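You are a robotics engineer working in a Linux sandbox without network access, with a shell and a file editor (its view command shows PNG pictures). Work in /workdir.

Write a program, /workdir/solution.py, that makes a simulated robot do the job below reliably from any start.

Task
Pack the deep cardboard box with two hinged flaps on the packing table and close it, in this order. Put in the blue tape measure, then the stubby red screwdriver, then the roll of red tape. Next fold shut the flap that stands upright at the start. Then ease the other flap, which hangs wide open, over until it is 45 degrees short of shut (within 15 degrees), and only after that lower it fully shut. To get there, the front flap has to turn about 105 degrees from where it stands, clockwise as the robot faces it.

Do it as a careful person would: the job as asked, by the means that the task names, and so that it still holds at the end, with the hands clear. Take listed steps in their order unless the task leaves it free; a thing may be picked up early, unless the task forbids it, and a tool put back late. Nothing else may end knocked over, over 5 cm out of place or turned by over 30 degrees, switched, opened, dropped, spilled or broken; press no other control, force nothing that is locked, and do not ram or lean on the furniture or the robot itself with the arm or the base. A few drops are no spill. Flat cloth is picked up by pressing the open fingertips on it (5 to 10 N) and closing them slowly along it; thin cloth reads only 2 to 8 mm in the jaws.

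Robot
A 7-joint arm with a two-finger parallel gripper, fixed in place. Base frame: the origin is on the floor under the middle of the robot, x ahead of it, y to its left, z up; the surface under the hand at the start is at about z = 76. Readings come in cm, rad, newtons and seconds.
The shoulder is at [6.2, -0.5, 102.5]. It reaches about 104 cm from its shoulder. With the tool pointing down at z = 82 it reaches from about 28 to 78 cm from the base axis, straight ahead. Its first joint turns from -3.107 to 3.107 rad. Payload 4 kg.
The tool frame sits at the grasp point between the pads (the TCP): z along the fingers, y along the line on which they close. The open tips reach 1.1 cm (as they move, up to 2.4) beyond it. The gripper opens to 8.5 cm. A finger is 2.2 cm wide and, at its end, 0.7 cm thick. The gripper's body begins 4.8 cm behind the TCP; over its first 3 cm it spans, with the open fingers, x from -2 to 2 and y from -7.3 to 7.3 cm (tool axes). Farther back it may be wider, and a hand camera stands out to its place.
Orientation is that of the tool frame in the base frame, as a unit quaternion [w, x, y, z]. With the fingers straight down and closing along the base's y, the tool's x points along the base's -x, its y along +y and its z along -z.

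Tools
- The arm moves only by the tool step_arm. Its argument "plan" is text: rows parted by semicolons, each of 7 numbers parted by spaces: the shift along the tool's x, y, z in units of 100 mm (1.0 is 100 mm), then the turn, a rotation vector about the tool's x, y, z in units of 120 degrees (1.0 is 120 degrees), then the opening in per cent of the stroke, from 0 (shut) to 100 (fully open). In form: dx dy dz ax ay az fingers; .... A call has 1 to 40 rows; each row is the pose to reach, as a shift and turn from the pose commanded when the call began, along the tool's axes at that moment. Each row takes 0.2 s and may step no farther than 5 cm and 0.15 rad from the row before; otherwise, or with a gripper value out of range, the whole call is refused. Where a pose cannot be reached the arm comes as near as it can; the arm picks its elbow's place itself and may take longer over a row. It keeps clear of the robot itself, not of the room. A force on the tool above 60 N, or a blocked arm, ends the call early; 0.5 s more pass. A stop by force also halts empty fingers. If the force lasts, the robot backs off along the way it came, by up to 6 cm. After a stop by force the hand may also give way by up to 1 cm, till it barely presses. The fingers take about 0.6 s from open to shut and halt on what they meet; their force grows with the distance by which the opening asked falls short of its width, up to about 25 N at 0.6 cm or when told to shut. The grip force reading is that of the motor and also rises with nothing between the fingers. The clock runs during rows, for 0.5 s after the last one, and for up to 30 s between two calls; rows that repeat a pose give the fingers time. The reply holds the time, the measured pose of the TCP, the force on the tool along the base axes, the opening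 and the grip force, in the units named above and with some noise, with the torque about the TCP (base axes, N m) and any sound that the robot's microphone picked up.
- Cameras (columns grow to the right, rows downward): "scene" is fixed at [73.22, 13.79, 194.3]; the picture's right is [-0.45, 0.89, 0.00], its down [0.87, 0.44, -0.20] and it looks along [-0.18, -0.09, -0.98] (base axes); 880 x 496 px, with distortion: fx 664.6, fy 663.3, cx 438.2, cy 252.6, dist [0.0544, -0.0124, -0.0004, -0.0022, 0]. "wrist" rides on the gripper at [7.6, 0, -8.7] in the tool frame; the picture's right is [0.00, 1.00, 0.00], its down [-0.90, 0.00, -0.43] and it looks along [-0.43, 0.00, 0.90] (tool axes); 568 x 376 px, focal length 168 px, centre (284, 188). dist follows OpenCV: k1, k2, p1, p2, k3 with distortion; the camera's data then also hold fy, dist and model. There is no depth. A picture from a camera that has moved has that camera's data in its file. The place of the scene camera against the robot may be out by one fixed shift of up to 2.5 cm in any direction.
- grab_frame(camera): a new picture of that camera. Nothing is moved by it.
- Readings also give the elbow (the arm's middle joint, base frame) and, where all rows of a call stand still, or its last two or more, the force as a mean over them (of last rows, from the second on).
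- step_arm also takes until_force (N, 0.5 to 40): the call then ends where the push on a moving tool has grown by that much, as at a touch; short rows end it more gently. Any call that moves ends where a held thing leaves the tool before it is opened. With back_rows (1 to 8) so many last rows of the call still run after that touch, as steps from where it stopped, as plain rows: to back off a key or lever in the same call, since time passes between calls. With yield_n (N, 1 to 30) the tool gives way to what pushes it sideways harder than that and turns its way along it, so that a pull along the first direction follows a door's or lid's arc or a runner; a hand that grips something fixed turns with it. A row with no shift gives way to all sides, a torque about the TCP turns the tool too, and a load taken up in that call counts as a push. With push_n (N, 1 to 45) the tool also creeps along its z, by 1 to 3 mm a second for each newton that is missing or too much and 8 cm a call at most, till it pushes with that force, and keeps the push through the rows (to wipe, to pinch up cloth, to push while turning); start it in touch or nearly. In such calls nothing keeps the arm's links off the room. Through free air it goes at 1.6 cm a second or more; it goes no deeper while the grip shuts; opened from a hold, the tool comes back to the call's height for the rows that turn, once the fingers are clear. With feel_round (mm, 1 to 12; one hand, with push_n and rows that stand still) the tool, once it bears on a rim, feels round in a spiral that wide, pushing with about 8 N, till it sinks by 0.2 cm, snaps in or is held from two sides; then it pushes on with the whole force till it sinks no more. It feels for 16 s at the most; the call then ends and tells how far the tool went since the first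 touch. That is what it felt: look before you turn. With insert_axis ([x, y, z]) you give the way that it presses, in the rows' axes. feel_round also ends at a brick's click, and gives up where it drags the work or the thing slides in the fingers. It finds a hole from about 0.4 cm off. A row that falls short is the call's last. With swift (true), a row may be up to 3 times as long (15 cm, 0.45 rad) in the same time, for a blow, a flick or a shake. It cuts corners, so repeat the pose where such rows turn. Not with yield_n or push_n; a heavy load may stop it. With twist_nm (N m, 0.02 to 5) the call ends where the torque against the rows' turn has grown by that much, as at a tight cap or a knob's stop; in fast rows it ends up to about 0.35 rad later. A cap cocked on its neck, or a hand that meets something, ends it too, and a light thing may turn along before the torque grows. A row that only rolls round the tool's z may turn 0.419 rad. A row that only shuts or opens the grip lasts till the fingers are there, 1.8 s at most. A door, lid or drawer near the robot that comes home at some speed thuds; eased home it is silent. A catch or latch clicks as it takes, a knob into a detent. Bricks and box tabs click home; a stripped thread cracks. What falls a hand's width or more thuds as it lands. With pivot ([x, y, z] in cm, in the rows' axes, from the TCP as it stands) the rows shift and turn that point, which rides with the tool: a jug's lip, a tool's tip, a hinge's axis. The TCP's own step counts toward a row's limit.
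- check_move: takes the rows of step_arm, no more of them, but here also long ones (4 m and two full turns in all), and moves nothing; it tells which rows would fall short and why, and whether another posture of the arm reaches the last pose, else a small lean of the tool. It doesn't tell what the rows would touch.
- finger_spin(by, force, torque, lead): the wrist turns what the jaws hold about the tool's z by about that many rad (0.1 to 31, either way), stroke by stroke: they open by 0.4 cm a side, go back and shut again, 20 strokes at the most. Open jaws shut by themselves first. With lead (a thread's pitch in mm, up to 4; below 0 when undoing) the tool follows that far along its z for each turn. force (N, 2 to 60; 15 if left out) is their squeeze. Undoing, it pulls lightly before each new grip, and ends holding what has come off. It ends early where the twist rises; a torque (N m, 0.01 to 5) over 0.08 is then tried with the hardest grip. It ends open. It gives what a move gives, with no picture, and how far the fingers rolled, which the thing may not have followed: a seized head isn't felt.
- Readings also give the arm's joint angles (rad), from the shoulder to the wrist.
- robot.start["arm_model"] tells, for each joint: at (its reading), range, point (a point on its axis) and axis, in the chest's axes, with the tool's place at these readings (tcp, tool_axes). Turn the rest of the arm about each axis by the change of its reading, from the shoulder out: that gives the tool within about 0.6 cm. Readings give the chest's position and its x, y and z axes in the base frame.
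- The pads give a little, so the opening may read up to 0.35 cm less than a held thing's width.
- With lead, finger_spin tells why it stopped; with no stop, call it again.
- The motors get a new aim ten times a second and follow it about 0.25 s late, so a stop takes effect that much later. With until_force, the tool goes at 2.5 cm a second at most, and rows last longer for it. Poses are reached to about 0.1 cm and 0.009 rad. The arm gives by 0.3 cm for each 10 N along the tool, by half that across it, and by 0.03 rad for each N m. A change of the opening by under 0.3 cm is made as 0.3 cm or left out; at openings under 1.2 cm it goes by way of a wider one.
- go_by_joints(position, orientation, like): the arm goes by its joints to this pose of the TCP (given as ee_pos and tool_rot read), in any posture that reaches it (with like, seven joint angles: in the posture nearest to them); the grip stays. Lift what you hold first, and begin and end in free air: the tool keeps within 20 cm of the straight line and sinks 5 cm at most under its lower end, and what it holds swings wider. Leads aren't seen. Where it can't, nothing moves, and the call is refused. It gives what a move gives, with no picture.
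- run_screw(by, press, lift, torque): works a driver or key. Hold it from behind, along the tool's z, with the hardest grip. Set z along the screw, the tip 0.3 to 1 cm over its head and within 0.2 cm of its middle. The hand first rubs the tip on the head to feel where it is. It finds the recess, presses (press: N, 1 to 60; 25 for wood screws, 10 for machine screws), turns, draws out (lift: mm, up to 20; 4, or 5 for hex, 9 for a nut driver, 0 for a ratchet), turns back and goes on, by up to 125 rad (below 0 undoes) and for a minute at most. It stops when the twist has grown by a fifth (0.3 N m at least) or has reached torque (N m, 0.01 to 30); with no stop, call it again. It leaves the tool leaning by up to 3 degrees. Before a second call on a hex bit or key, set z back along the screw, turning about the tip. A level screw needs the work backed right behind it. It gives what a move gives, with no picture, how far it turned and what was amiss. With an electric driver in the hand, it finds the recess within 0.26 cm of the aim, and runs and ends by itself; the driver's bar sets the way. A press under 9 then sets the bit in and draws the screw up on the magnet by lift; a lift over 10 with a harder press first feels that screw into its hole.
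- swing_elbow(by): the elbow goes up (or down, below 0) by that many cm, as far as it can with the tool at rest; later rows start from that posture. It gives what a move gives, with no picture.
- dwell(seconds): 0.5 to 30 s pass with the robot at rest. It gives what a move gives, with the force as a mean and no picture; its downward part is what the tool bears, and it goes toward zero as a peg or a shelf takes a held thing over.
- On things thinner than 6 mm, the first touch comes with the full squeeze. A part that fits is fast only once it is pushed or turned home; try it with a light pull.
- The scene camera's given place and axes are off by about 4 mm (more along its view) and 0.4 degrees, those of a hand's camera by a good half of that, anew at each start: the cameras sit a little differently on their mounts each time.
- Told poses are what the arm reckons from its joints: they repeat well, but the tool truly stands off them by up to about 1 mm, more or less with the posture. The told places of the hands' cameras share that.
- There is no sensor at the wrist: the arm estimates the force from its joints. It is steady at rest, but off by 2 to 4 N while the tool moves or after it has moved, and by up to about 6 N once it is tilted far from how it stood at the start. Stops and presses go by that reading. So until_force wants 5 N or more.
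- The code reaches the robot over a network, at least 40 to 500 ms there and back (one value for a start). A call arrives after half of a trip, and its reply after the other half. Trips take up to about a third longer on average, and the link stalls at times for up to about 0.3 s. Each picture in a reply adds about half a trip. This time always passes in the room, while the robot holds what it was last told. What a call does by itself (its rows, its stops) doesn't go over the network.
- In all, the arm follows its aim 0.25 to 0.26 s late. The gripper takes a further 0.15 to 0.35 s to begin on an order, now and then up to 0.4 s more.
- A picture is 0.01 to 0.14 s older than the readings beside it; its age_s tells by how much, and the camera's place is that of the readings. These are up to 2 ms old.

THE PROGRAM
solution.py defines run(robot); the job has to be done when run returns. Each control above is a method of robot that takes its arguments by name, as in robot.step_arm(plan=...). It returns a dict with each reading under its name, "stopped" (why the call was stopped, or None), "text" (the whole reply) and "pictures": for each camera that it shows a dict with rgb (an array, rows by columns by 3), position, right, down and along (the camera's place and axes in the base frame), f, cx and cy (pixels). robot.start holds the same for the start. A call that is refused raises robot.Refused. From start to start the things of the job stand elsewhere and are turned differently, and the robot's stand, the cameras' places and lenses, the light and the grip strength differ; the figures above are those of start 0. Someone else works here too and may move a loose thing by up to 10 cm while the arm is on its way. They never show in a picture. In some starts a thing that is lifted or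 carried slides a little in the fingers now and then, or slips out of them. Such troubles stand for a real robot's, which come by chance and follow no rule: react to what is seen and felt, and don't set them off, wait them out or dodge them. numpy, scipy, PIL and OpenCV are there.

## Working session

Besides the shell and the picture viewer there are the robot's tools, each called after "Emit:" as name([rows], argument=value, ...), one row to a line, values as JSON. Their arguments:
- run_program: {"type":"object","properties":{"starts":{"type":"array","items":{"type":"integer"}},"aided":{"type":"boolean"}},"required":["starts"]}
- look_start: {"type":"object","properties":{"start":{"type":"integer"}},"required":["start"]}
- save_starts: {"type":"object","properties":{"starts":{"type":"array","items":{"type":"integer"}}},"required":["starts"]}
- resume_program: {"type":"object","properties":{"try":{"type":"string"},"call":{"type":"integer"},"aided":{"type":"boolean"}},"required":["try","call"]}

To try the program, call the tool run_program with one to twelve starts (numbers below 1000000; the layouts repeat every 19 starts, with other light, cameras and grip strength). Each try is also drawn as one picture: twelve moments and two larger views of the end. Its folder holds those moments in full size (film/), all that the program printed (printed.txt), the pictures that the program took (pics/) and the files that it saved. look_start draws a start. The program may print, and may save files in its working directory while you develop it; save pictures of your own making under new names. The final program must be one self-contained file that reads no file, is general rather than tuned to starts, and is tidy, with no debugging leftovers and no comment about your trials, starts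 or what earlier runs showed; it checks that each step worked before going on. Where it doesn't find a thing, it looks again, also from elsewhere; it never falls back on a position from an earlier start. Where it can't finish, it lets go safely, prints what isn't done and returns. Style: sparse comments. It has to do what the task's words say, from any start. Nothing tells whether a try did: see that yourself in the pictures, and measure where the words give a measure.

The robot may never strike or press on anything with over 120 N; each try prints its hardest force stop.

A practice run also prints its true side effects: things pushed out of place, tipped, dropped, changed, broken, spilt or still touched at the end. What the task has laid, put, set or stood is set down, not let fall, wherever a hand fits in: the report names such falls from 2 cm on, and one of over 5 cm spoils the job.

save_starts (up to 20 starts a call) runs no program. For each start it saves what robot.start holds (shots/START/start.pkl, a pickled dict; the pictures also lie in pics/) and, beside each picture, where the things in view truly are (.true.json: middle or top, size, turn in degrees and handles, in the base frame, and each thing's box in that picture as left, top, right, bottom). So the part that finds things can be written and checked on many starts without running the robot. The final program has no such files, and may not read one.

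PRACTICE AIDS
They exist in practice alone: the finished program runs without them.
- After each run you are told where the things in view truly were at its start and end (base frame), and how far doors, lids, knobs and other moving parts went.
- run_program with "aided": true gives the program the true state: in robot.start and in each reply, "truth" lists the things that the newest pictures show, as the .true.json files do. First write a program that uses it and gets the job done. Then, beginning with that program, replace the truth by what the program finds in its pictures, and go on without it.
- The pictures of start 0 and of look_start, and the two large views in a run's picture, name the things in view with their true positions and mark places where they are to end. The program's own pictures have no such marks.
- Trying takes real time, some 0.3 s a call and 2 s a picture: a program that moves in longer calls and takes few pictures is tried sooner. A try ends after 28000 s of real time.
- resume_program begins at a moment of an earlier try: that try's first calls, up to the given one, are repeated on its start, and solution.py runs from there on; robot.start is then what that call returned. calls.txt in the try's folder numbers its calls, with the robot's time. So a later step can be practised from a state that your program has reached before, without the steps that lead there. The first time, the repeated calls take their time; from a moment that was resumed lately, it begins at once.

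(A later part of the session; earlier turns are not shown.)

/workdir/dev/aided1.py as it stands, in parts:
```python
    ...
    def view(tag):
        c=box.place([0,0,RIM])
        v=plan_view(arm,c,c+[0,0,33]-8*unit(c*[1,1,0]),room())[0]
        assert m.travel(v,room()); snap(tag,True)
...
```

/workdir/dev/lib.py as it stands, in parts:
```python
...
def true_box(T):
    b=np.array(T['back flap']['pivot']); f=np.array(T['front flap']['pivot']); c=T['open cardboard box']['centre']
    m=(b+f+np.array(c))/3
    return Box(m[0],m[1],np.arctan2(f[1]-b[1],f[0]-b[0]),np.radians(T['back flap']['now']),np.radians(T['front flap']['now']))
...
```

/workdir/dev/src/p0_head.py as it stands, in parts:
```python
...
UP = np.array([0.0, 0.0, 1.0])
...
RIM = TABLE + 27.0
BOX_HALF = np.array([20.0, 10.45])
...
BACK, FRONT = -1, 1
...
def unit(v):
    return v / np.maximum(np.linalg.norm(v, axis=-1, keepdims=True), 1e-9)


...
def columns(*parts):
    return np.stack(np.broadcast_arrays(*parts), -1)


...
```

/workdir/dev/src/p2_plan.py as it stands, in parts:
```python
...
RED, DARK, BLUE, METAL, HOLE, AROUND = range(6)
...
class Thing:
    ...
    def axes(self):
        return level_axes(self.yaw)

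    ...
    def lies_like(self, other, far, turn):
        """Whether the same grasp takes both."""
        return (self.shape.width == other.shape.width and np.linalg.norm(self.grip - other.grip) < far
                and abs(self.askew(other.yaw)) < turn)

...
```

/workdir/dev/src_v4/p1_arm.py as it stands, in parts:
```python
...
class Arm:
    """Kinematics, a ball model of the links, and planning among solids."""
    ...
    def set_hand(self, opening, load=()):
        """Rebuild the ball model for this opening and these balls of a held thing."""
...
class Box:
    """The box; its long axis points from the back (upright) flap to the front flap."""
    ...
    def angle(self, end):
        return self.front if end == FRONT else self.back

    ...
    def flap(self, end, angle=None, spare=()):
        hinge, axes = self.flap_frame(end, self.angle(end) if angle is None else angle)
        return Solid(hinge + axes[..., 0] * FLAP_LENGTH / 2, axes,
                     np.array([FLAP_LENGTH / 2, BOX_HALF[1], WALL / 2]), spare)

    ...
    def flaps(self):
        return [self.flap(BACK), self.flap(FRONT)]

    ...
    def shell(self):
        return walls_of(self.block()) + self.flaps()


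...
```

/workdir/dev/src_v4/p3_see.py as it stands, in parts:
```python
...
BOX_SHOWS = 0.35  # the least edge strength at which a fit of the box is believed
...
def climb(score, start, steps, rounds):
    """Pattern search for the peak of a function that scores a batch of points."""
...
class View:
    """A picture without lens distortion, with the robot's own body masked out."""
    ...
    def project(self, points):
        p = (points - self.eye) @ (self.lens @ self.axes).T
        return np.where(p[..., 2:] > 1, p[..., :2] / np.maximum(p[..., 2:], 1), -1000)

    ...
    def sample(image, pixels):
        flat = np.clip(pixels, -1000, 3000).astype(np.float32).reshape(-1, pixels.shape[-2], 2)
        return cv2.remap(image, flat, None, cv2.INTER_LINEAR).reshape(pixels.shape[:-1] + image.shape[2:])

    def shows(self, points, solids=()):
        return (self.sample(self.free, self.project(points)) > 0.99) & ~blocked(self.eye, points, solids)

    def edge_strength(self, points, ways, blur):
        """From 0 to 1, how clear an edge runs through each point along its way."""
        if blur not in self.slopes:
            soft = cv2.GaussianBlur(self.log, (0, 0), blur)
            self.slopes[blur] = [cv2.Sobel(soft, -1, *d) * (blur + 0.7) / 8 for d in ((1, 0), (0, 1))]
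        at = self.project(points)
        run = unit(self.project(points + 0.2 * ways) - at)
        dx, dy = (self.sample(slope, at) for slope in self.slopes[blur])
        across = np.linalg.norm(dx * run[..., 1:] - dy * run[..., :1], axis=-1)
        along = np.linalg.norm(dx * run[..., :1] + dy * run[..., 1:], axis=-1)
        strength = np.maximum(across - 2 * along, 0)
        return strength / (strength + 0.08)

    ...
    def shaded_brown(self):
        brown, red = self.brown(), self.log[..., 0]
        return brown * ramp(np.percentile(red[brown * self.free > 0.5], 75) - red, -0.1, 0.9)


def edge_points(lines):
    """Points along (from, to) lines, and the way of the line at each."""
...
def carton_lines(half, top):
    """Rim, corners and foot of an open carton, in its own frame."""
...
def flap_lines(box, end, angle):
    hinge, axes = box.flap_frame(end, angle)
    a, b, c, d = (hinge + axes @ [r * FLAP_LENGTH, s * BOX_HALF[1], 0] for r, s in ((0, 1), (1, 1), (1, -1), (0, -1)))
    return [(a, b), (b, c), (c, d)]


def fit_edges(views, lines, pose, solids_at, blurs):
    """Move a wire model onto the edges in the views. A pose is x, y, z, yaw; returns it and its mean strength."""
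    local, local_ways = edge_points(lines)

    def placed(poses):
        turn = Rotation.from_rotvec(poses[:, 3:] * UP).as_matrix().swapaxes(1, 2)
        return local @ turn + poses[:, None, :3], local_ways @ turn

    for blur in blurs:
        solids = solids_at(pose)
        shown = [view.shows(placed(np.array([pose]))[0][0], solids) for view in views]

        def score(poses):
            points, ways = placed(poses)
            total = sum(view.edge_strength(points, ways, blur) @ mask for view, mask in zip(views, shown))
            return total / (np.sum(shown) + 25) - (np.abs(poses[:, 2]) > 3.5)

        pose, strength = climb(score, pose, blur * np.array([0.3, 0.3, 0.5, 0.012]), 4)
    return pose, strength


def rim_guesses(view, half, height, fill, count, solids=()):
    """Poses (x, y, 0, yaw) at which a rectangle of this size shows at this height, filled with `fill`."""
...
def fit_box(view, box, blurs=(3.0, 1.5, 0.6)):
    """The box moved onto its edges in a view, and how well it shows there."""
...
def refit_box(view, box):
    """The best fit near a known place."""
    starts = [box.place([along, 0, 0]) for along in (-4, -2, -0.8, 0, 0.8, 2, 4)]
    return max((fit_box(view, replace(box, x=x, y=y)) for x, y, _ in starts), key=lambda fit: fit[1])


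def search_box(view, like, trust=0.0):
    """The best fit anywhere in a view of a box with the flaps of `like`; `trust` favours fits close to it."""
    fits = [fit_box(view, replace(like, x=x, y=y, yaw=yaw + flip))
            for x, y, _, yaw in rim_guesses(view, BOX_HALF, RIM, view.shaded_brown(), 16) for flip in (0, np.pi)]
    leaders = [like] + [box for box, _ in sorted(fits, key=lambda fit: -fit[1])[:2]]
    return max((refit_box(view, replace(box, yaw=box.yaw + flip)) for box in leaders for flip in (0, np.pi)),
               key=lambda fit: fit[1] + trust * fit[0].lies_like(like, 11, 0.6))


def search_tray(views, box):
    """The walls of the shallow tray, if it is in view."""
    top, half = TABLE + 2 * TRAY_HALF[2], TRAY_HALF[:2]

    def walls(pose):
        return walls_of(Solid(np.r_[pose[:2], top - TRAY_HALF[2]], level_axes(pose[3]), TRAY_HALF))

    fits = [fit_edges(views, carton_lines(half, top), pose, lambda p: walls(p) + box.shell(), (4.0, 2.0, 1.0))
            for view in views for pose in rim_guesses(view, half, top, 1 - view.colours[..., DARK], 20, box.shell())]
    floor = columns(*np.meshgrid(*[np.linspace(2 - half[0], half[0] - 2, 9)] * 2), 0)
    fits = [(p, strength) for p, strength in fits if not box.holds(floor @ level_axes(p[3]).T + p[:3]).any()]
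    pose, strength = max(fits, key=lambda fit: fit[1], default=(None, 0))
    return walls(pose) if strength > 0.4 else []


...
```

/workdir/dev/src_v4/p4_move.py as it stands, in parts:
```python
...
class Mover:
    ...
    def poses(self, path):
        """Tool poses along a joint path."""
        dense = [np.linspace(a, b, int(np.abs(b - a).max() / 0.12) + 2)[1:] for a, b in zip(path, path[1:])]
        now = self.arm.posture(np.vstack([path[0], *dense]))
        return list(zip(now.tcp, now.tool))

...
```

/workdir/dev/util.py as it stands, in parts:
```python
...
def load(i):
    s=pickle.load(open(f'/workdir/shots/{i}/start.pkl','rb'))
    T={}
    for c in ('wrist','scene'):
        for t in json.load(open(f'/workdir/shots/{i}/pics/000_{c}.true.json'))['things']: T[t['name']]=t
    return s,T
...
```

View /tmp/a.png

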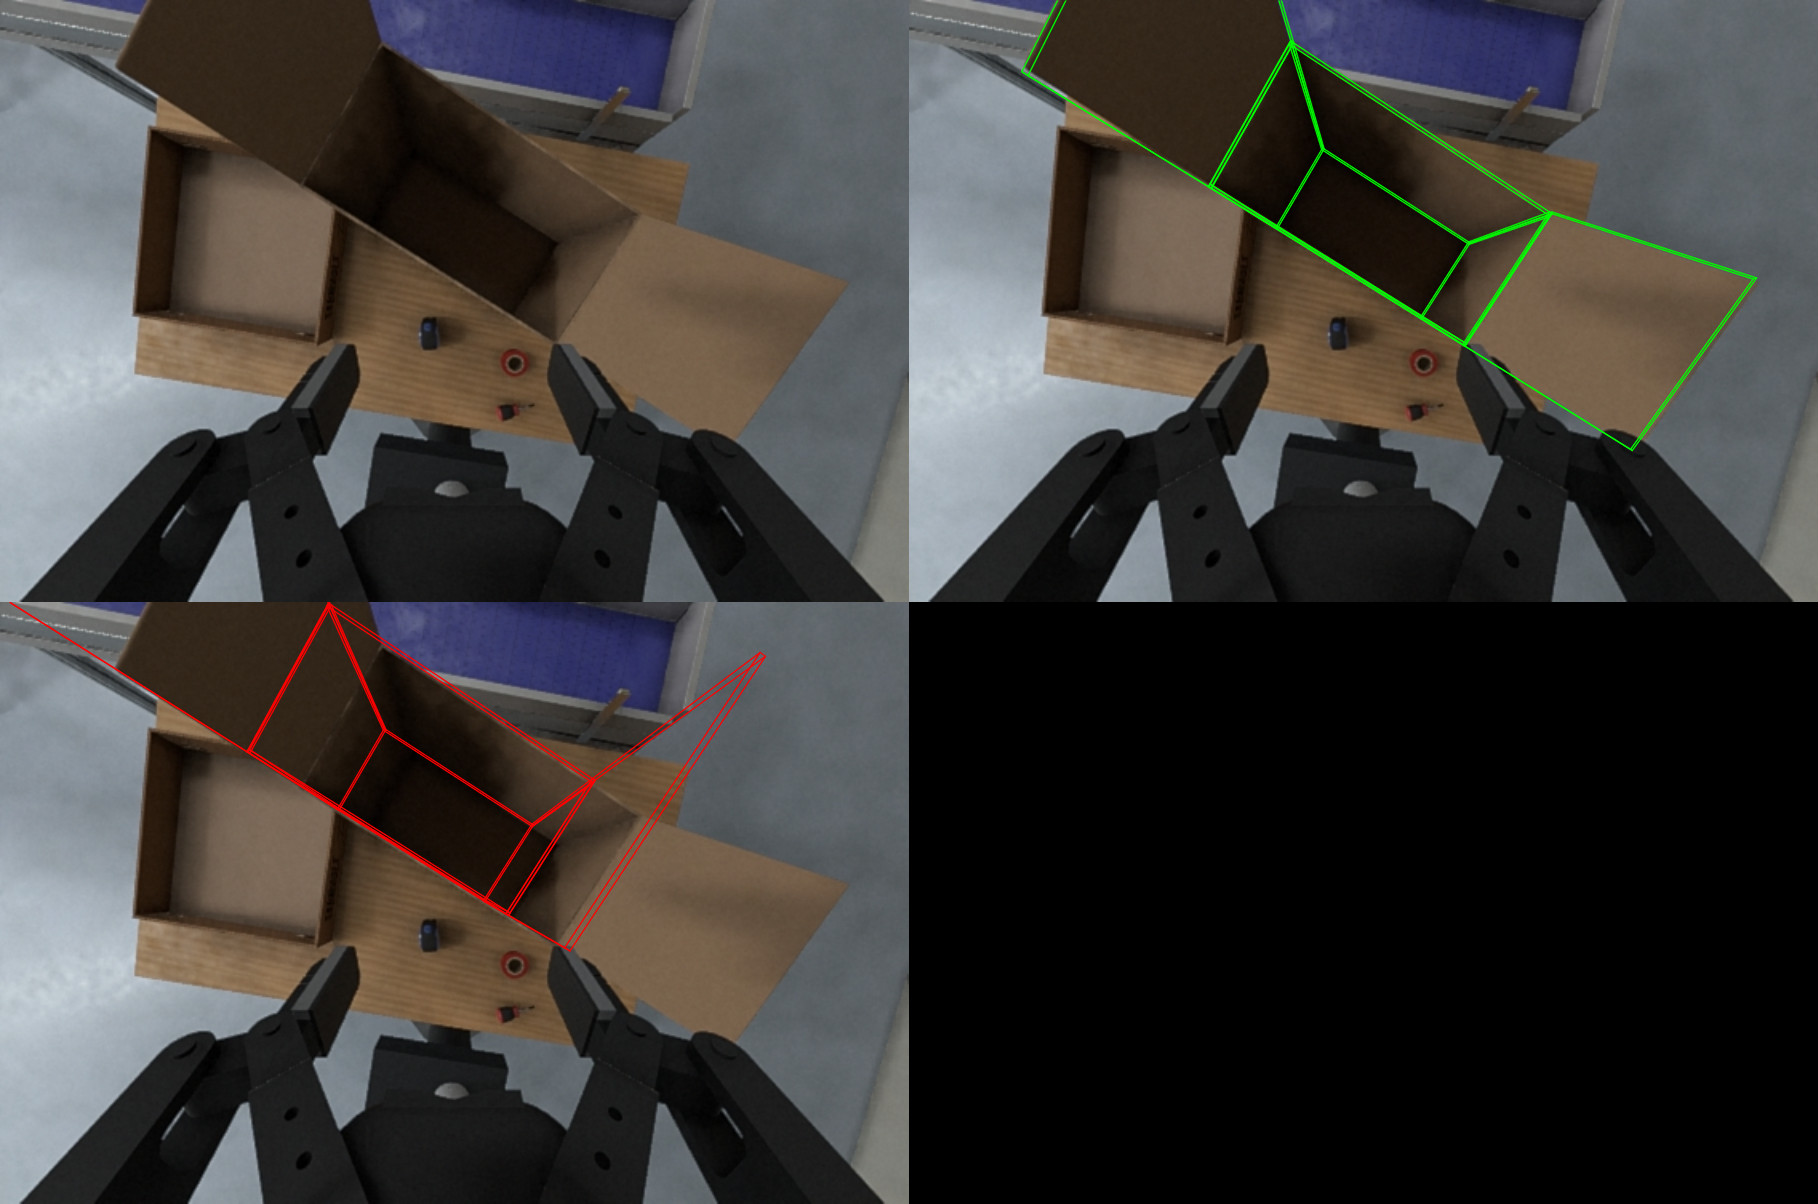

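```bash
cd /workdir/dev; cat t_flip.py; echo ------; cat t_box2.py; echo -----; ls ../runs/*/log.pkl | wc -l; ls ../runs/*/log.pkl | sed 's/.*runs\///; s/_.*//' | sort | uniq -c | tr '\n' ' '; ls ../shots | wc -l; df -h /workdir | tail -1; free -g | head -2
```

```text
from lib import *
import sys,os
for run in sorted(os.listdir('/workdir/runs')):
    if not run.startswith(tuple(sys.argv[1:])): continue
    txt=open(f'/workdir/runs/{run}/dev.txt').read().split('\n')
    bad=[];n=None
    for t in txt:
        if ' picture ' in t: n=int(t.split()[0][1:]); cam=t.split()[2]; tag=t.split()[3]
        if t.startswith('spot screwdriver s0') and abs(int(t.split()[6][:-3]))>100 and cam=='wrist' and 'screwdriver' in tag: bad.append(n)
    if not bad: continue
    st,L=logs(run); arm=Arm(st)
    for l in L:
        if l['n'] not in bad: continue
        arm.set_hand(l['state']['gripper_width']); v=View(l['pic'],arm,np.array(l['state']['joint angles']))
        box=true_box(l['truth']); t=true_things(l['truth'])[1]
        got=search_thing(v,[DRIVER],box.shell(),lambda at:~box.holds(at))
        if got is None: print(run,l['n'],'none'); continue
        a,m=fit_thing(v,DRIVER,t.grip,[t.yaw],box.shell())
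        print(run,l['n'],'found %.2f dyaw %4.0f'%(Patch(v,got.grip,box.shell()).match(got),np.degrees(np.angle(np.exp(1j*(got.yaw-t.yaw))))),'true %.2f'%m,'grip err %.2f'%np.linalg.norm(got.grip-t.grip),l['truth']['stubby screwdriver']['tilt'])
------
from lib import *
ims=[]
rng=np.random.default_rng(0)
for run in ('005_start0','006_start13','006_start11','006_start6','006_start5'):
    s,L=logs(run); arm=Arm(s)
    for l in L:
        if l['cam']=='wrist' and l['tag'] in('box','flap'):
            tb=true_box(l['truth']); arm.set_hand(l['state']['gripper_width'])
            v=View(l['pic'],arm,np.array(l['state']['joint angles']),0.6)
            out=[]
            for k in range(3):
                g=replace(tb,x=tb.x+rng.normal()*1.5,y=tb.y+rng.normal()*1.5,yaw=tb.yaw+rng.normal()*.01)
                b,st,dz=fit_box([v],g,False,(6,3,1.5,.6))
                e=tb.local(np.array([b.x,b.y,0]))
                out.append('%.2f %.2f %.2fdeg s%.2f'%(e[0],e[1],np.degrees(b.yaw-tb.yaw),st))
            fa=[flap_angle([v],b,e) for e in (BACK,FRONT)]
            print(run,l['tag'],out,'dz %.2f'%fit_box([v],b,True,(1.5,.6))[2],[(round(np.degrees(a),1),round(s_,2)) for a,s_ in fa],np.degrees([tb.back,tb.front]))
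            if run in('005_start0','006_start13') :
                im=cv2.resize((l['pic']['rgb'][...,::-1]*(0.5+0.5*v.free[...,None])).astype(np.uint8),None,fx=1.5,fy=1.5)
                im=np.clip(im*1.5,0,255).astype(np.uint8)
                for so in [tb.block()]+tb.flaps(): draw_solid(im,l['pic'],so,(0,255,0),1.5)
                ims.append(im)
sheet(ims,2)
-----
151
      1 004       1 005       4 006       3 010       8 011      10 014      10 015       4 019       6 020       6 021       3 022      12 023      12 024      12 025      12 026       2 027       2 028       2 030       4 031      12 032       1 033      12 034      12 035 76
/dev/vda        252G  6.8G   75G   9% /
               total        used        free      shared  buff/cache   available
Mem:               3           0           3           0           0           3
```

```bash
cd /workdir/dev; export OMP_NUM_THREADS=1; mkdir -p /tmp/ds; cat > mkds.py <<'E'
from lib import *
import os,collections
cnt=collections.Counter()
for run in sorted(os.listdir('/workdir/runs')):
    if run<'019' or not os.path.exists(f'/workdir/runs/{run}/log.pkl'): continue
    d=pickle.load(open(f'/workdir/runs/{run}/log.pkl','rb'))
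    st={k:v for k,v in d['start'].items() if k in('arm_model','chest axes','chest position')}
    first=True; seen_pack=False
    for l in d['log']:
        if 'back flap' not in l['truth'] or 'front flap' not in l['truth']: continue
        if l['tag'].startswith('pack'): seen_pack=True
        kind=None
        if l['cam']=='scene' and l['tag']=='survey': kind='scene0' if first else 'scene1'; first=False
        elif l['cam']=='wrist' and l['tag']=='find_box': kind='wrist0' if not seen_pack else 'wrist1'
        elif l['cam']=='wrist' and l['tag'].startswith('put_in') and l['state']['ee_pos'][2]>103: kind='put'
        elif l['tag']=='measure_flap': kind='flap'+l['cam']
        if kind:
            cnt[kind]+=1
            pickle.dump(dict(l,start=st,run=run),open(f'/tmp/ds/{kind}-{run}-{l["n"]:03d}.pkl','wb'))
print(cnt)
E
python mkds.py; du -sh /tmp/ds; cat util.py; ls ../shots | tr '\n' ' '
```

```text
Counter({'put': 285, 'wrist0': 280, 'flapscene': 259, 'flapwrist': 189, 'wrist1': 124, 'scene0': 114, 'scene1': 114})
522M	/tmp/ds
import json,pickle,numpy as np,cv2
from scipy.spatial.transform import Rotation as R
np.set_printoptions(precision=3,suppress=True,linewidth=200)
def load(i):
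    s=pickle.load(open(f'/workdir/shots/{i}/start.pkl','rb'))
    T={}
    for c in ('wrist','scene'):
        for t in json.load(open(f'/workdir/shots/{i}/pics/000_{c}.true.json'))['things']: T[t['name']]=t
    return s,T
def proj(p,X):
    X=np.atleast_2d(X)-p['position']
    z=X@p['along']; x=X@p['right']/z; y=X@p['down']/z
    d=p.get('dist')
    if d is not None:
        r2=x*x+y*y; k=1+d[0]*r2+d[1]*r2**2+d[4]*r2**3
        x,y=x*k+2*d[2]*x*y+d[3]*(r2+2*x*x), y*k+d[2]*(r2+2*y*y)+2*d[3]*x*y
    return np.c_[p['f']*x+p['cx'],p.get('fy',p['f'])*y+p['cy']]
def qmat(q): return R.from_quat([*q[1:],q[0]]).as_matrix()
0 1 10 11 12 13 14 15 16 17 18 19 2 20 21 22 23 24 25 26 27 28 29 3 30 31 32 33 34 35 36 37 38 39 4 40 41 42 43 44 45 46 47 48 49 5 50 51 52 53 54 55 56 57 58 59 6 60 61 62 63 64 65 66 67 68 69 7 70 71 72 73 74 75 8 9 
```

```bash
cd /workdir/dev; export OMP_NUM_THREADS=1; cat > t_bx.py <<'E'
from lib import *
import sys,os,time,lib
from multiprocessing import Pool
from scipy.spatial.distance import cdist
variant=sys.argv[1]; kinds=sys.argv[2].split(',')
exec(open('var_%s.py'%variant).read(),vars(lib))
def one(f):
    l=pickle.load(open('/tmp/ds/'+f,'rb')); l['pic']['rgb']=cv2.imdecode(l['pic']['rgb'],1)
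    arm=Arm(l['start']); arm.set_hand(l['state']['gripper_width']); sc=l['cam']=='scene'
    v=lib.View(l['pic'],arm,np.array(l['state']['joint angles']),2.5 if sc else .3)
    tb=true_box(l['truth']); like=tb
    if tb.back>1.4: like=replace(like,back=np.radians(90))
    if tb.front>2.4: like=replace(like,front=np.radians(150))
    t0=time.process_time()
    fits=[lib.fit_box(v,replace(like,x=x,y=y,yaw=yaw+flip)) for x,y,_,yaw in lib.rim_guesses(v,BOX_HALF,RIM,v.shaded_brown(),16) for flip in (0,np.pi)]
    guess=Box(60.,0.,0.) if sc else replace(like,x=like.x+1.5,y=like.y-1.5)
    leaders=[guess]+[b for b,_ in sorted(fits,key=lambda f:-f[1])[:2]]
    fits=[lib.refit_box(v,replace(b,yaw=b.yaw+flip)) for b in leaders for flip in (0,np.pi)]
    out=[(s,*tb.local(np.array([b.x,b.y,0]))[:2],np.degrees(np.angle(np.exp(1j*(b.yaw-tb.yaw))))) for b,s in fits]
    return f,np.array(out),np.degrees([tb.back,tb.front]),tb.local(v.eye),time.process_time()-t0
fs=sorted(os.listdir('/tmp/ds')); pick=[]; seen=set()
for f in fs:
    k,run,n=f[:-4].split('-')
    if k=='wrist0' and run in seen: k='wrist1'
    elif k=='wrist0': seen.add(run)
    if k in kinds and run>='023' and (len(sys.argv)<4 or any(s in f for s in sys.argv[3].split(','))): pick.append(f)
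with Pool(2) as p: res=p.map(one,pick,1)
pickle.dump(res,open('/tmp/res_%s_%s.pkl'%(variant,'_'.join(kinds)),'wb'))
print(len(res),'mean cpu',np.mean([r[-1] for r in res]))
E
cat > rep.py <<'E'
import pickle,sys,numpy as np
np.set_printoptions(precision=2,suppress=True,linewidth=200)
for name in sys.argv[2:]:
    res=pickle.load(open('/tmp/res_%s.pkl'%name,'rb')); rows=[]
    for f,o,ang,eye,t in res:
        sc='scene' in f
        sym=abs(ang[0]-ang[1])<8
        good=(np.hypot(o[:,1],o[:,2])<(4.6 if sc else 3))&((np.abs(o[:,3])<6)|(sym&(np.abs(o[:,3])>174)))
        g=o[good][o[good,0].argmax()] if good.any() else np.zeros(4); b=o[~good][o[~good,0].argmax()] if (~good).any() else np.zeros(4)
        rows.append((g[0]-b[0],f,g,b,ang,eye))
    rows.sort(key=lambda r:r[0]); G=np.array([r[2] for r in rows]); M=np.array([r[0] for r in rows]); B=np.array([r[3] for r in rows])
    print(name,len(rows),'margin',np.percentile(M,[0,2,5,10,25,50]),'good',np.percentile(G[:,0],[0,2,5,10,50]),'bad',np.percentile(B[:,0],[50,90,100]),'err',np.percentile(np.hypot(G[:,1],G[:,2]),[50,90,97,100]))
    for r in rows[:int(sys.argv[1])]: print('   %.2f'%r[0],r[1][:-4],r[2],r[3],r[4].round(),r[5][:2].round())
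E
echo "" > var_A.py
cat > var_B.py <<'E'
from scipy.spatial.distance import cdist
def weights(self, points, solids):
    shown = self.shows(points, solids)
    rays = unit(points - self.eye) * np.linalg.norm(points.mean(0) - self.eye)
    return shown / np.maximum(np.exp(-cdist(rays, rays, "sqeuclidean") / 1.5) @ shown / 1.7, 1)
View.weights=weights
def fit_edges(views, lines, pose, solids_at, blurs):
    local, local_ways = edge_points(lines)
    def placed(poses):
        turn = Rotation.from_rotvec(poses[:, 3:] * UP).as_matrix().swapaxes(1, 2)
        return local @ turn + poses[:, None, :3], local_ways @ turn
    for blur in blurs:
        solids = solids_at(pose)
        shown = [view.weights(placed(np.array([pose]))[0][0], solids) for view in views]
        def score(poses):
            points, ways = placed(poses)
            total = sum(view.edge_strength(points, ways, blur) @ mask for view, mask in zip(views, shown))
            return total / (np.sum(shown) + 25) - (np.abs(poses[:, 2]) > 3.5)
        pose, strength = climb(score, pose, blur * np.array([0.3, 0.3, 0.5, 0.012]), 4)
    return pose, strength
E
time python t_bx.py A wrist0; python rep.py 8 A_wrist0
```

```text
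95 mean cpu 1.838425515873684
A_wrist0 95 margin [-0.05 -0.    0.02  0.04  0.07  0.1 ] good [0.45 0.47 0.49 0.51 0.55] bad [0.45 0.53 0.63] err [0.28 0.55 0.76 1.26]
   -0.05 wrist0-025_start72-004 [ 0.53 -0.2  -0.06 -0.08] [ 0.59 10.31 -0.33  0.25] [ 90. 150.] [-3. 10.]
   -0.02 wrist0-035_start136-004 [ 0.61 -0.11  0.29 -0.15] [  0.63  -7.97   0.42 179.86] [ 90. 150.] [  3. -10.]
   -0.00 wrist0-024_start72-004 [ 0.58 -0.55 -0.29  0.03] [ 0.58  9.95 -0.33  0.18] [ 90. 150.] [-3. 10.]
   0.00 wrist0-035_start140-004 [ 0.54  0.23  0.5  -0.1 ] [  0.54   1.18   0.86 179.93] [ 90. 150.] [  2. -10.]
   0.02 wrist0-033_start113-005 [ 0.53 -0.19 -0.41  0.14] [   0.52    0.95   -0.45 -179.75] [ 90. 150.] [-4. 11.]
   0.02 wrist0-032_start113-005 [ 0.53 -0.19 -0.04  0.31] [   0.51    1.22   -0.53 -179.83] [ 90. 150.] [-4. 11.]
   0.03 wrist0-035_start142-005 [ 0.54 -0.78 -0.16 -0.18] [  0.51   1.94  -0.45 179.29] [ 90. 150.] [ 0. 11.]
   0.03 wrist0-025_start73-005 [ 0.56 -0.35 -0.41  0.18] [   0.53    0.4    -0.44 -179.66] [ 90. 150.] [-4. 10.]
real	1m30.341s
user	2m55.196s
sys	0m1.136s
```

```bash
cd /workdir/dev; export OMP_NUM_THREADS=1; python t_bx.py B wrist0; python rep.py 8 B_wrist0; python t_bx.py A scene0;  python t_bx.py B scene0; python rep.py 8 A_scene0 B_scene0
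```

```text
95 mean cpu 1.8328919681473688
B_wrist0 95 margin [0.04 0.04 0.05 0.07 0.09 0.11] good [0.45 0.48 0.49 0.5  0.54] bad [0.42 0.47 0.5 ] err [0.25 0.49 0.55 0.68]
   0.04 wrist0-034_start127-005 [ 0.52  0.38 -0.05 -0.28] [  0.47   0.42  -0.06 179.98] [ 90. 150.] [7. 3.]
   0.04 wrist0-023_start51-004 [ 0.48 -0.68  0.01 -0.08] [   0.44   -5.09    0.32 -179.87] [ 90. 150.] [10.  3.]
   0.04 wrist0-023_start53-004 [ 0.45 -0.09 -0.15 -0.05] [   0.41    5.04   -0.66 -179.66] [ 90. 150.] [-4.  8.]
   0.05 wrist0-035_start136-004 [ 0.52  0.2   0.07 -0.34] [  0.47   1.01   0.48 179.97] [ 90. 150.] [  3. -10.]
   0.05 wrist0-034_start129-004 [ 0.46  0.09 -0.53 -0.28] [   0.41    4.72   -0.84 -179.73] [ 90. 150.] [-3.  8.]
   0.05 wrist0-035_start140-004 [ 0.53  0.29  0.46 -0.17] [  0.47   1.21   0.84 179.95] [ 90. 150.] [  2. -10.]
   0.06 wrist0-025_start73-005 [ 0.49 -0.35 -0.04  0.36] [   0.43    0.35   -0.4  -179.69] [ 90. 150.] [-4. 10.]
   0.07 wrist0-025_start79-004 [ 0.51  0.07  0.3  -0.29] [   0.45    0.19    0.31 -179.82] [ 90. 150.] [ 6. -9.]
95 mean cpu 1.7238618902315783
95 mean cpu 1.9354955289052633
A_scene0 95 margin [0.03 0.05 0.06 0.08 0.15 0.18] good [0.47 0.47 0.49 0.5  0.57] bad [0.38 0.45 0.59] err [1.81 2.43 2.88 3.46]
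   0.03 scene0-035_start133-001 [ 0.47 -0.4   0.41 -0.29] [   0.44   -1.51    0.5  -179.79] [ 90. 150.] [22. -9.]
   0.05 scene0-032_start113-001 [ 0.49 -1.73  1.   -0.17] [  0.45  -8.84   0.97 179.88] [ 90. 150.] [-0. 14.]
   0.05 scene0-033_start113-001 [ 0.49 -1.73  1.   -0.17] [  0.45  -8.84   0.97 179.88] [ 90. 150.] [-0. 14.]
   0.05 scene0-025_start79-001 [ 0.63  1.8  -0.16 -0.43] [  0.59  -3.59  -0.08 179.83] [ 90. 150.] [  3. -11.]
   0.05 scene0-023_start52-001 [ 0.6  -0.29  1.24 -0.95] [  0.55  -4.71   1.34 179.13] [ 90. 150.] [-3. -8.]
   0.06 scene0-035_start143-001 [ 0.57  0.27 -1.62 -0.23] [   0.51    0.11   -1.52 -179.69] [ 90. 150.] [21.  8.]
   0.07 scene0-024_start68-001 [ 0.5  -2.98 -1.58  0.03] [   0.43    5.2    -1.71 -179.66] [ 90. 150.] [18. 11.]
   0.07 scene0-024_start63-001 [ 0.52 -0.18  1.8  -0.36] [  0.45  -0.36   1.84 179.58] [ 90. 150.] [21.  3.]
B_scene0 95 margin [0.05 0.08 0.1  0.12 0.15 0.19] good [0.47 0.47 0.5  0.51 0.57] bad [0.38 0.43 0.55] err [1.81 2.47 2.86 3.52]
   0.05 scene0-023_start52-001 [ 0.6  -0.29  1.24 -0.95] [  0.55  -4.71   1.34 179.13] [ 90. 150.] [-3. -8.]
   0.07 scene0-035_start133-001 [ 0.47 -0.4   0.41 -0.31] [   0.4    -1.5     0.5  -179.75] [ 90. 150.] [22. -9.]
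   0.08 scene0-034_start127-001 [ 0.59 -2.37 -0.42  0.03] [   0.51   -6.71   -0.47 -179.48] [ 90. 150.] [-4. -4.]
   0.10 scene0-032_start113-001 [ 0.51 -2.27  1.18 -0.17] [  0.41  -5.61   1.09 179.83] [ 90. 150.] [-0. 14.]
   0.10 scene0-033_start113-001 [ 0.51 -2.27  1.18 -0.17] [  0.41  -5.61   1.09 179.83] [ 90. 150.] [-0. 14.]
   0.10 scene0-025_start82-001 [ 0.52 -2.29 -0.39  0.07] [   0.42   -3.03   -0.57 -179.93] [ 90. 150.] [13. 12.]
   0.11 scene0-025_start79-001 [ 0.54  1.78 -0.19 -0.48] [   0.44   -3.76   -0.24 -179.29] [ 90. 150.] [  3. -11.]
   0.11 scene0-035_start143-001 [ 0.57  0.28 -1.61 -0.28] [   0.46    0.13   -1.54 -179.77] [ 90. 150.] [21.  8.]
```

```bash
cd /workdir/dev; export OMP_NUM_THREADS=1; cat var_B.py > var_C.py; cat >> var_C.py <<'E'
def fit_box(view, box, blurs=(3.0, 1.5, 0.6)):
    def at(pose):
        return replace(box, x=pose[0], y=pose[1], yaw=pose[3])
    def solids(pose):
        return [s._replace(centre=s.centre + pose[2] * UP) for s in at(pose).shell()]
    home = at(np.zeros(4))
    lines = carton_lines(BOX_HALF, RIM) + flap_lines(home, BACK, box.back) + flap_lines(home, FRONT, box.front)
    pose, strength = fit_edges([view], lines, [box.x, box.y, 0, box.yaw], solids, blurs)
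    grid = columns(*np.meshgrid(*[np.linspace(-0.8, 0.8, 5)] * 2), 0).reshape(-1, 3)
    faces = np.vstack([flap.centre + grid * flap.half @ flap.axes.T for flap in at(pose).flaps()])
    bare = view.sample(view.colours, view.project(faces))[:, DARK] * view.shows(faces)
    b=at(pose)
    pts,ways=edge_points(flap_lines(b,BACK,b.back)+flap_lines(b,FRONT,b.front)); pts=pts+pose[2]*UP
    w=view.weights(pts,solids(pose))
    fl=(view.edge_strength(pts,ways,1.0)@w+3)/(w.sum()+15)
    return b, (strength+fl)/2 * (1 - bare.mean())
E
python t_bx.py C wrist0; python t_bx.py C scene0; python rep.py 6 C_wrist0 C_scene0
```

```text
95 mean cpu 1.9456084698421052
95 mean cpu 2.000000712126316
C_wrist0 95 margin [-0.01  0.07  0.08  0.09  0.11  0.14] good [0.43 0.47 0.48 0.49 0.53] bad [0.38 0.44 0.51] err [0.26 0.54 0.83 1.31]
   -0.01 wrist0-035_start136-004 [ 0.5   0.28 -0.03 -0.5 ] [  0.51 -20.34   0.3    0.18] [ 90. 150.] [  3. -10.]
   0.06 wrist0-034_start121-004 [ 0.53  0.31  0.4  -0.54] [   0.48    4.68    0.53 -179.84] [ 90. 150.] [-1. -9.]
   0.07 wrist0-034_start127-005 [ 0.43  0.36 -0.12  0.1 ] [   0.36    0.43   -0.07 -180.  ] [ 90. 150.] [7. 3.]
   0.08 wrist0-025_start72-004 [ 0.52  0.06 -0.11 -0.48] [  0.44   5.43  -0.38 179.92] [ 90. 150.] [-3. 10.]
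   0.08 wrist0-034_start119-005 [ 0.55  0.04 -0.09 -0.08] [   0.47    4.92    0.32 -179.51] [ 90. 150.] [-2. -9.]
   0.08 wrist0-024_start72-004 [ 0.52  0.09 -0.13 -0.41] [  0.44   5.43  -0.4  179.88] [ 90. 150.] [-3. 10.]
C_scene0 95 margin [0.11 0.12 0.15 0.16 0.21 0.26] good [0.43 0.45 0.48 0.49 0.55] bad [0.29 0.36 0.43] err [1.79 2.47 2.88 3.48]
   0.11 scene0-033_start113-001 [ 0.51 -2.27  1.18 -0.17] [   0.4    -5.56    0.91 -179.57] [ 90. 150.] [-0. 14.]
   0.11 scene0-032_start113-001 [ 0.51 -2.27  1.18 -0.17] [   0.4    -5.56    0.91 -179.57] [ 90. 150.] [-0. 14.]
   0.12 scene0-034_start129-001 [ 0.44  0.82 -1.82  0.09] [   0.32    1.82   -1.82 -179.98] [ 90. 150.] [27.  8.]
   0.14 scene0-023_start53-001 [ 0.47 -0.44 -1.73 -0.02] [   0.33    0.86   -1.93 -179.99] [ 90. 150.] [24.  7.]
   0.15 scene0-027_start8-001 [0.48 1.02 0.95 0.16] [  0.33   9.53   0.93 179.62] [ 90. 150.] [28.  5.]
   0.15 scene0-028_start8-001 [0.48 1.02 0.95 0.16] [  0.33   9.53   0.93 179.62] [ 90. 150.] [28.  5.]
```

```bash
cd /workdir/dev; export OMP_NUM_THREADS=1; python t_bx.py B scene1; python t_bx.py C scene1; python rep.py 6 B_scene1 C_scene1; cat t_flap2.py
```

```text
95 mean cpu 1.870682833821052
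95 mean cpu 1.9584495137578943
B_scene1 95 margin [-0.27  0.06  0.08  0.11  0.15  0.19] good [0.   0.46 0.49 0.51 0.55] bad [0.35 0.45 0.57] err [1.8  2.59 2.82 3.36]
   -0.27 scene1-025_start78-005 [0. 0. 0. 0.] [ 0.27 -3.71  6.84 68.42] [ 90. 150.] [ 7. 50.]
   0.04 scene1-034_start127-006 [ 0.57 -2.37 -0.44  0.05] [   0.54   -6.79   -0.43 -179.22] [ 90. 150.] [-4. -4.]
   0.06 scene1-023_start52-005 [ 0.63 -0.44  1.3  -0.97] [  0.57  -5.12   1.44 179.55] [ 90. 150.] [-3. -8.]
   0.07 scene1-024_start63-005 [ 0.53 -0.2   1.9  -0.7 ] [  0.46  -0.34   1.85 179.66] [ 90. 150.] [21.  3.]
   0.07 scene1-035_start133-005 [ 0.48 -0.69  0.3  -0.03] [   0.4    -1.37    0.46 -179.72] [ 90. 150.] [22. -9.]
   0.08 scene1-025_start82-005 [ 0.57 -2.04 -0.44 -0.11] [   0.49   -3.19   -0.56 -179.9 ] [ 90. 150.] [13. 12.]
C_scene1 95 margin [-0.35  0.11  0.13  0.15  0.19  0.23] good [0.   0.44 0.47 0.49 0.54] bad [0.29 0.37 0.43] err [1.78 2.61 2.92 3.36]
   -0.35 scene1-025_start78-005 [0. 0. 0. 0.] [   0.35   -1.75   13.89 -110.89] [ 90. 150.] [ 7. 50.]
   0.11 scene1-033_start113-006 [ 0.5  -2.32  1.33 -0.66] [  0.39  -5.72   1.05 179.86] [ 90. 150.] [-0. 14.]
   0.11 scene1-032_start113-006 [ 0.5  -2.32  1.33 -0.66] [  0.39  -5.72   1.05 179.86] [ 90. 150.] [-0. 14.]
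   0.12 scene1-032_start111-005 [ 0.44  1.65 -0.45 -0.53] [   0.32   -0.46   -0.4  -179.79] [ 90. 150.] [11. 23.]
   0.12 scene1-034_start129-005 [ 0.45  0.76 -1.73 -0.14] [   0.32    1.98   -1.84 -179.99] [ 90. 150.] [27.  8.]
   0.13 scene1-026_start84-005 [ 0.48  0.98 -0.44 -0.77] [  0.34  -3.66  28.12 -90.63] [ 90. 150.] [6. 5.]
from lib import *
import sys,os,re
for run in sorted(os.listdir('/workdir/runs')):
    if not run.startswith(tuple(sys.argv[1:])): continue
    txt=open(f'/workdir/runs/{run}/dev.txt').read()
    shift=np.array([float(x) for x in re.search(r'shift \[(.*?)\]',txt).group(1).split()])
    st,L=logs(run); arm=Arm(st); arm.set_hand(0); out=[]
    for i,l in enumerate(L):
        if l['tag']!='measure_flap' or l['cam']!='scene': continue
        k=i-1
        while L[k]['tag']=='find_box': k-=1
        ls=[L[i-1],l]+([L[k]] if L[k]['tag']=='measure_flap' and L[k]['cam']=='wrist' else [])
        V=[View(x['pic'],arm,np.array(x['state']['joint angles']),*((2.5,shift) if x['cam']=='scene' else ())) for x in ls]
        tb=true_box(l['truth']); end=BACK if tb.front>2.5 else FRONT
        box,_=refit_box(V[0],tb); true=np.degrees(tb.angle(end))
        out.append('%3.0f:'%true+'/'.join('%.0f'%np.degrees(flap_angle(V,box.with_angle(end,np.radians(p)),end)) for p in ((0,20,45) if true<20 else (45,25,0))))
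    print(run,' '.join(out),flush=True)
```

```bash
cd /workdir/dev; export OMP_NUM_THREADS=1; cp -r src src_v5; python - <<'E'
import re
p='src/p0_head.py'; s=open(p).read()
s=s.replace("from scipy.spatial.transform","from scipy.spatial.distance import cdist\nfrom scipy.spatial.transform"); open(p,'w').write(s)
p='src/p3_see.py'; s=open(p).read()
s=s.replace('''    def edge_strength(self''','''    def weights(self, points, solids):
        """How much each point of a wire model counts: hidden ones not at all, lines that overlap only once."""
        shown = self.shows(points, solids)
        seen_at = unit(points - self.eye) * np.linalg.norm(points.mean(0) - self.eye)
        return shown / np.maximum(np.exp(-cdist(seen_at, seen_at, "sqeuclidean") / 1.5) @ shown / 1.7, 1)

    def edge_strength(self''')
s=s.replace('''        shown = [view.shows(placed(np.array([pose]))[0][0], solids) for view in views]''','''        shown = [view.weights(placed(np.array([pose]))[0][0], solids) for view in views]''')
old=s[s.index("def search_box"):s.index("def search_tray")]
new='''def search_box(view, like, trust=0.0, witness=None):
    """The best fit anywhere in a view of a box with the flaps of `like`.

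    `trust` favours fits close to `like`; a `witness` view from elsewhere favours those that it bears out.
    """
    def merit(fit):
        seen, backing = refit_box(witness, fit[0]) if witness else (like, 0.0)
        return (fit[1] + trust * fit[0].lies_like(like, 11, 0.6)
                + max(backing * seen.lies_like(fit[0], 4.5, 0.2), BOX_SHOWS))

    fits = [fit_box(view, replace(like, x=x, y=y, yaw=yaw + flip))
            for x, y, _, yaw in rim_guesses(view, BOX_HALF, RIM, view.shaded_brown(), 16) for flip in (0, np.pi)]
    leaders = [like] + [box for box, _ in sorted(fits, key=lambda fit: -fit[1])[:2]]
    return max((refit_box(view, replace(box, yaw=box.yaw + flip)) for box in leaders for flip in (0, np.pi)), key=merit)


'''
s=s.replace(old,new); open(p,'w').write(s)
E
cat > t_pair.py <<'E'
from lib import *
import sys,os,time,re
from multiprocessing import Pool
def ld(f,shift=0.):
    l=pickle.load(open('/tmp/ds/'+f,'rb')); l['pic']['rgb']=cv2.imdecode(l['pic']['rgb'],1)
    arm=Arm(l['start']); arm.set_hand(l['state']['gripper_width']); sc=l['cam']=='scene'
    return l,View(l['pic'],arm,np.array(l['state']['joint angles']),*((2.5,shift) if sc else ()))
def one(a):
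    fw,fs=a; survey=fs.startswith('scene1'); run=fw.split('-')[1]
    shift=0. if survey else np.array([float(x) for x in re.search(r'shift \[(.*?)\]',open(f'/workdir/runs/{run}/dev.txt').read()).group(1).split()])
    l,v=ld(fw); _,w=ld(fs,shift)
    tb=true_box(l['truth']); nom=lambda a:np.radians(min((0,45,90,150),key=lambda n:abs(n-np.degrees(a))))
    like=replace(tb,back=nom(tb.back),front=nom(tb.front))
    fits=[fit_box(v,replace(like,x=x,y=y,yaw=yaw+flip)) for x,y,_,yaw in rim_guesses(v,BOX_HALF,RIM,v.shaded_brown(),16) for flip in (0,np.pi)]
    guess=replace(like,x=like.x+1.5,y=like.y-1.5) if survey else like
    leaders=[guess]+[b for b,_ in sorted(fits,key=lambda f:-f[1])[:2]]
    fits=[refit_box(v,replace(b,yaw=b.yaw+flip)) for b in leaders for flip in (0,np.pi)]
    out=[]
    for b,s in fits:
        seen,k=refit_box(w,b)
        out.append((s,*tb.local(np.array([b.x,b.y,0]))[:2],np.degrees(np.angle(np.exp(1j*(b.yaw-tb.yaw)))),k*seen.lies_like(b,4.5,.2),b.lies_like(guess,11,.6)))
    return fw,np.array(out),np.degrees([tb.back,tb.front]),tb.local(v.eye),survey
fs=sorted(os.listdir('/tmp/ds')); by={tuple(f[:-4].split('-')[1:]):f for f in fs}; pairs=[]
for (run,n),f in by.items():
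    if f.startswith(('scene1','flapscene')) and run>=sys.argv[1]:
        w=by.get((run,'%03d'%(int(n)-1)))
        if w and w.startswith('wrist'): pairs.append((w,f))
with Pool(2) as p: res=p.map(one,pairs,1)
pickle.dump(res,open('/tmp/res_pair.pkl','wb')); print(len(res))
E
cat > rep2.py <<'E'
import pickle,sys,numpy as np
np.set_printoptions(precision=2,suppress=True,linewidth=200)
res=pickle.load(open('/tmp/res_pair.pkl','rb'))
def state(r): return 'survey' if r[4] else 'open' if r[2][1]>120 else 'half' if r[2][1]>15 else 'shut'
for st in ('survey','open','half','shut'):
  for wit in (0,1):
    rows=[]
    for r in res:
        if state(r)!=st: continue
        f,o,ang,eye,sv=r
        m=o[:,0]+wit*np.maximum(o[:,4],.35)+(0 if sv else .25)*o[:,5]
        good=(np.hypot(o[:,1],o[:,2])<3)&(np.abs(o[:,3])<6)
        gi=np.where(good,m,-9).argmax(); bi=np.where(good,-9,m).argmax()
        rows.append(((m[gi] if good.any() else 0)-m[bi],f,o[gi],o[bi],ang,eye))
    rows.sort(key=lambda r:r[0]); G=np.array([r[2] for r in rows]); M=np.array([r[0] for r in rows])
    print(st,'witness',wit,len(rows),'margin',np.percentile(M,[0,2,5,10,25,50]),'good',np.percentile(G[:,0],[0,2,5,10,50]),'err',np.percentile(np.hypot(G[:,1],G[:,2]),[50,90,97,100]))
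    if wit:
        for r in rows[:int(sys.argv[1])]: print('   %.2f'%r[0],r[1][:-4],r[2],r[3],r[4].round(),r[5][:2].round())
E
time python t_pair.py 023; python rep2.py 3
```

```text
354
survey witness 0 95 margin [0.04 0.04 0.05 0.07 0.09 0.11] good [0.45 0.48 0.49 0.5  0.54] err [0.25 0.49 0.55 0.68]
survey witness 1 95 margin [0.15 0.16 0.18 0.22 0.26 0.3 ] good [0.45 0.48 0.48 0.5  0.54] err [0.24 0.49 0.55 0.68]
   0.15 wrist0-034_start127-005 [ 0.52  0.38 -0.05 -0.28  0.57  1.  ] [   0.47    0.42   -0.06 -180.      0.47    0.  ] [ 90. 150.] [7. 3.]
   0.15 wrist0-023_start51-004 [ 0.48 -0.68  0.01 -0.08  0.58  1.  ] [   0.44   -5.09    0.32 -179.87    0.48    0.  ] [ 90. 150.] [10.  3.]
   0.16 wrist0-025_start79-004 [ 0.51  0.07  0.3  -0.31  0.51  1.  ] [   0.45    0.17    0.31 -179.82    0.42    0.  ] [ 90. 150.] [ 6. -9.]
open witness 0 91 margin [0.25 0.29 0.32 0.34 0.4  0.44] good [0.44 0.47 0.48 0.5  0.56] err [0.3  0.53 0.64 0.77]
open witness 1 91 margin [0.4  0.44 0.45 0.47 0.56 0.62] good [0.44 0.47 0.48 0.5  0.56] err [0.3  0.52 0.64 0.77]
   0.40 wrist0-023_start52-127 [ 0.52 -0.12 -0.13 -0.08  0.49  1.  ] [  0.46  -1.87   0.43 179.29   0.4    0.  ] [  0. 151.] [ 9. -4.]
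   0.43 wrist1-034_start127-132 [ 0.5   0.1  -0.23  0.55  0.49  1.  ] [   0.41   -1.41   -0.15 -179.28    0.4     0.  ] [  1. 151.] [10.  4.]
   0.44 wrist0-026_start89-104 [ 0.48 -0.35 -0.06  0.52  0.46  1.  ] [  0.4   -1.93   0.04 179.36   0.34   0.  ] [  0. 151.] [9. 3.]
half witness 0 84 margin [0.24 0.29 0.36 0.38 0.42 0.44] good [0.47 0.48 0.49 0.5  0.55] err [0.31 0.6  0.7  0.82]
half witness 1 84 margin [0.4  0.47 0.51 0.54 0.57 0.6 ] good [0.47 0.48 0.49 0.5  0.55] err [0.31 0.61 0.69 0.83]
   0.40 wrist1-034_start129-120 [ 0.5   0.35 -0.5   0.14  0.5   1.  ] [ 0.25 -7.58 -0.73 -0.42  0.25  1.  ] [-0. 46.] [-3.  9.]
   0.42 wrist1-035_start132-121 [ 0.54 -0.01 -0.46  0.4   0.54  1.  ] [ 0.31 -7.37 -0.6  -0.17  0.28  1.  ] [-0. 46.] [-2.  9.]
   0.49 wrist0-023_start49-161 [ 0.53  0.58 -0.02 -0.35  0.44  1.  ] [   0.38   -0.96   -0.12 -179.96    0.27    0.  ] [ 0. 47.] [ 1. 12.]
shut witness 0 84 margin [0.25 0.25 0.25 0.25 0.25 0.25] good [0.41 0.41 0.44 0.48 0.53] err [0.3  0.51 0.6  0.69]
shut witness 1 84 margin [0.25 0.25 0.25 0.25 0.25 0.25] good [0.41 0.41 0.44 0.48 0.53] err [0.3  0.51 0.61 0.69]
   0.25 wrist0-026_start92-131 [ 0.54  0.5   0.16 -0.08  0.45  1.  ] [  0.54   0.5    0.16 179.92   0.45   0.  ] [-0.  1.] [-4.  9.]
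   0.25 wrist1-034_start126-129 [ 0.56  0.06 -0.5   0.28  0.39  1.  ] [   0.56    0.06   -0.5  -179.72    0.39    0.  ] [-0.  0.] [0. 9.]
   0.25 wrist0-026_start93-167 [ 0.5   0.04 -0.24 -1.13  0.39  1.  ] [  0.5    0.04  -0.24 178.87   0.39   0.  ] [-0.  1.] [4. 9.]
real	8m12.476s
user	16m3.844s
sys	0m6.519s
```

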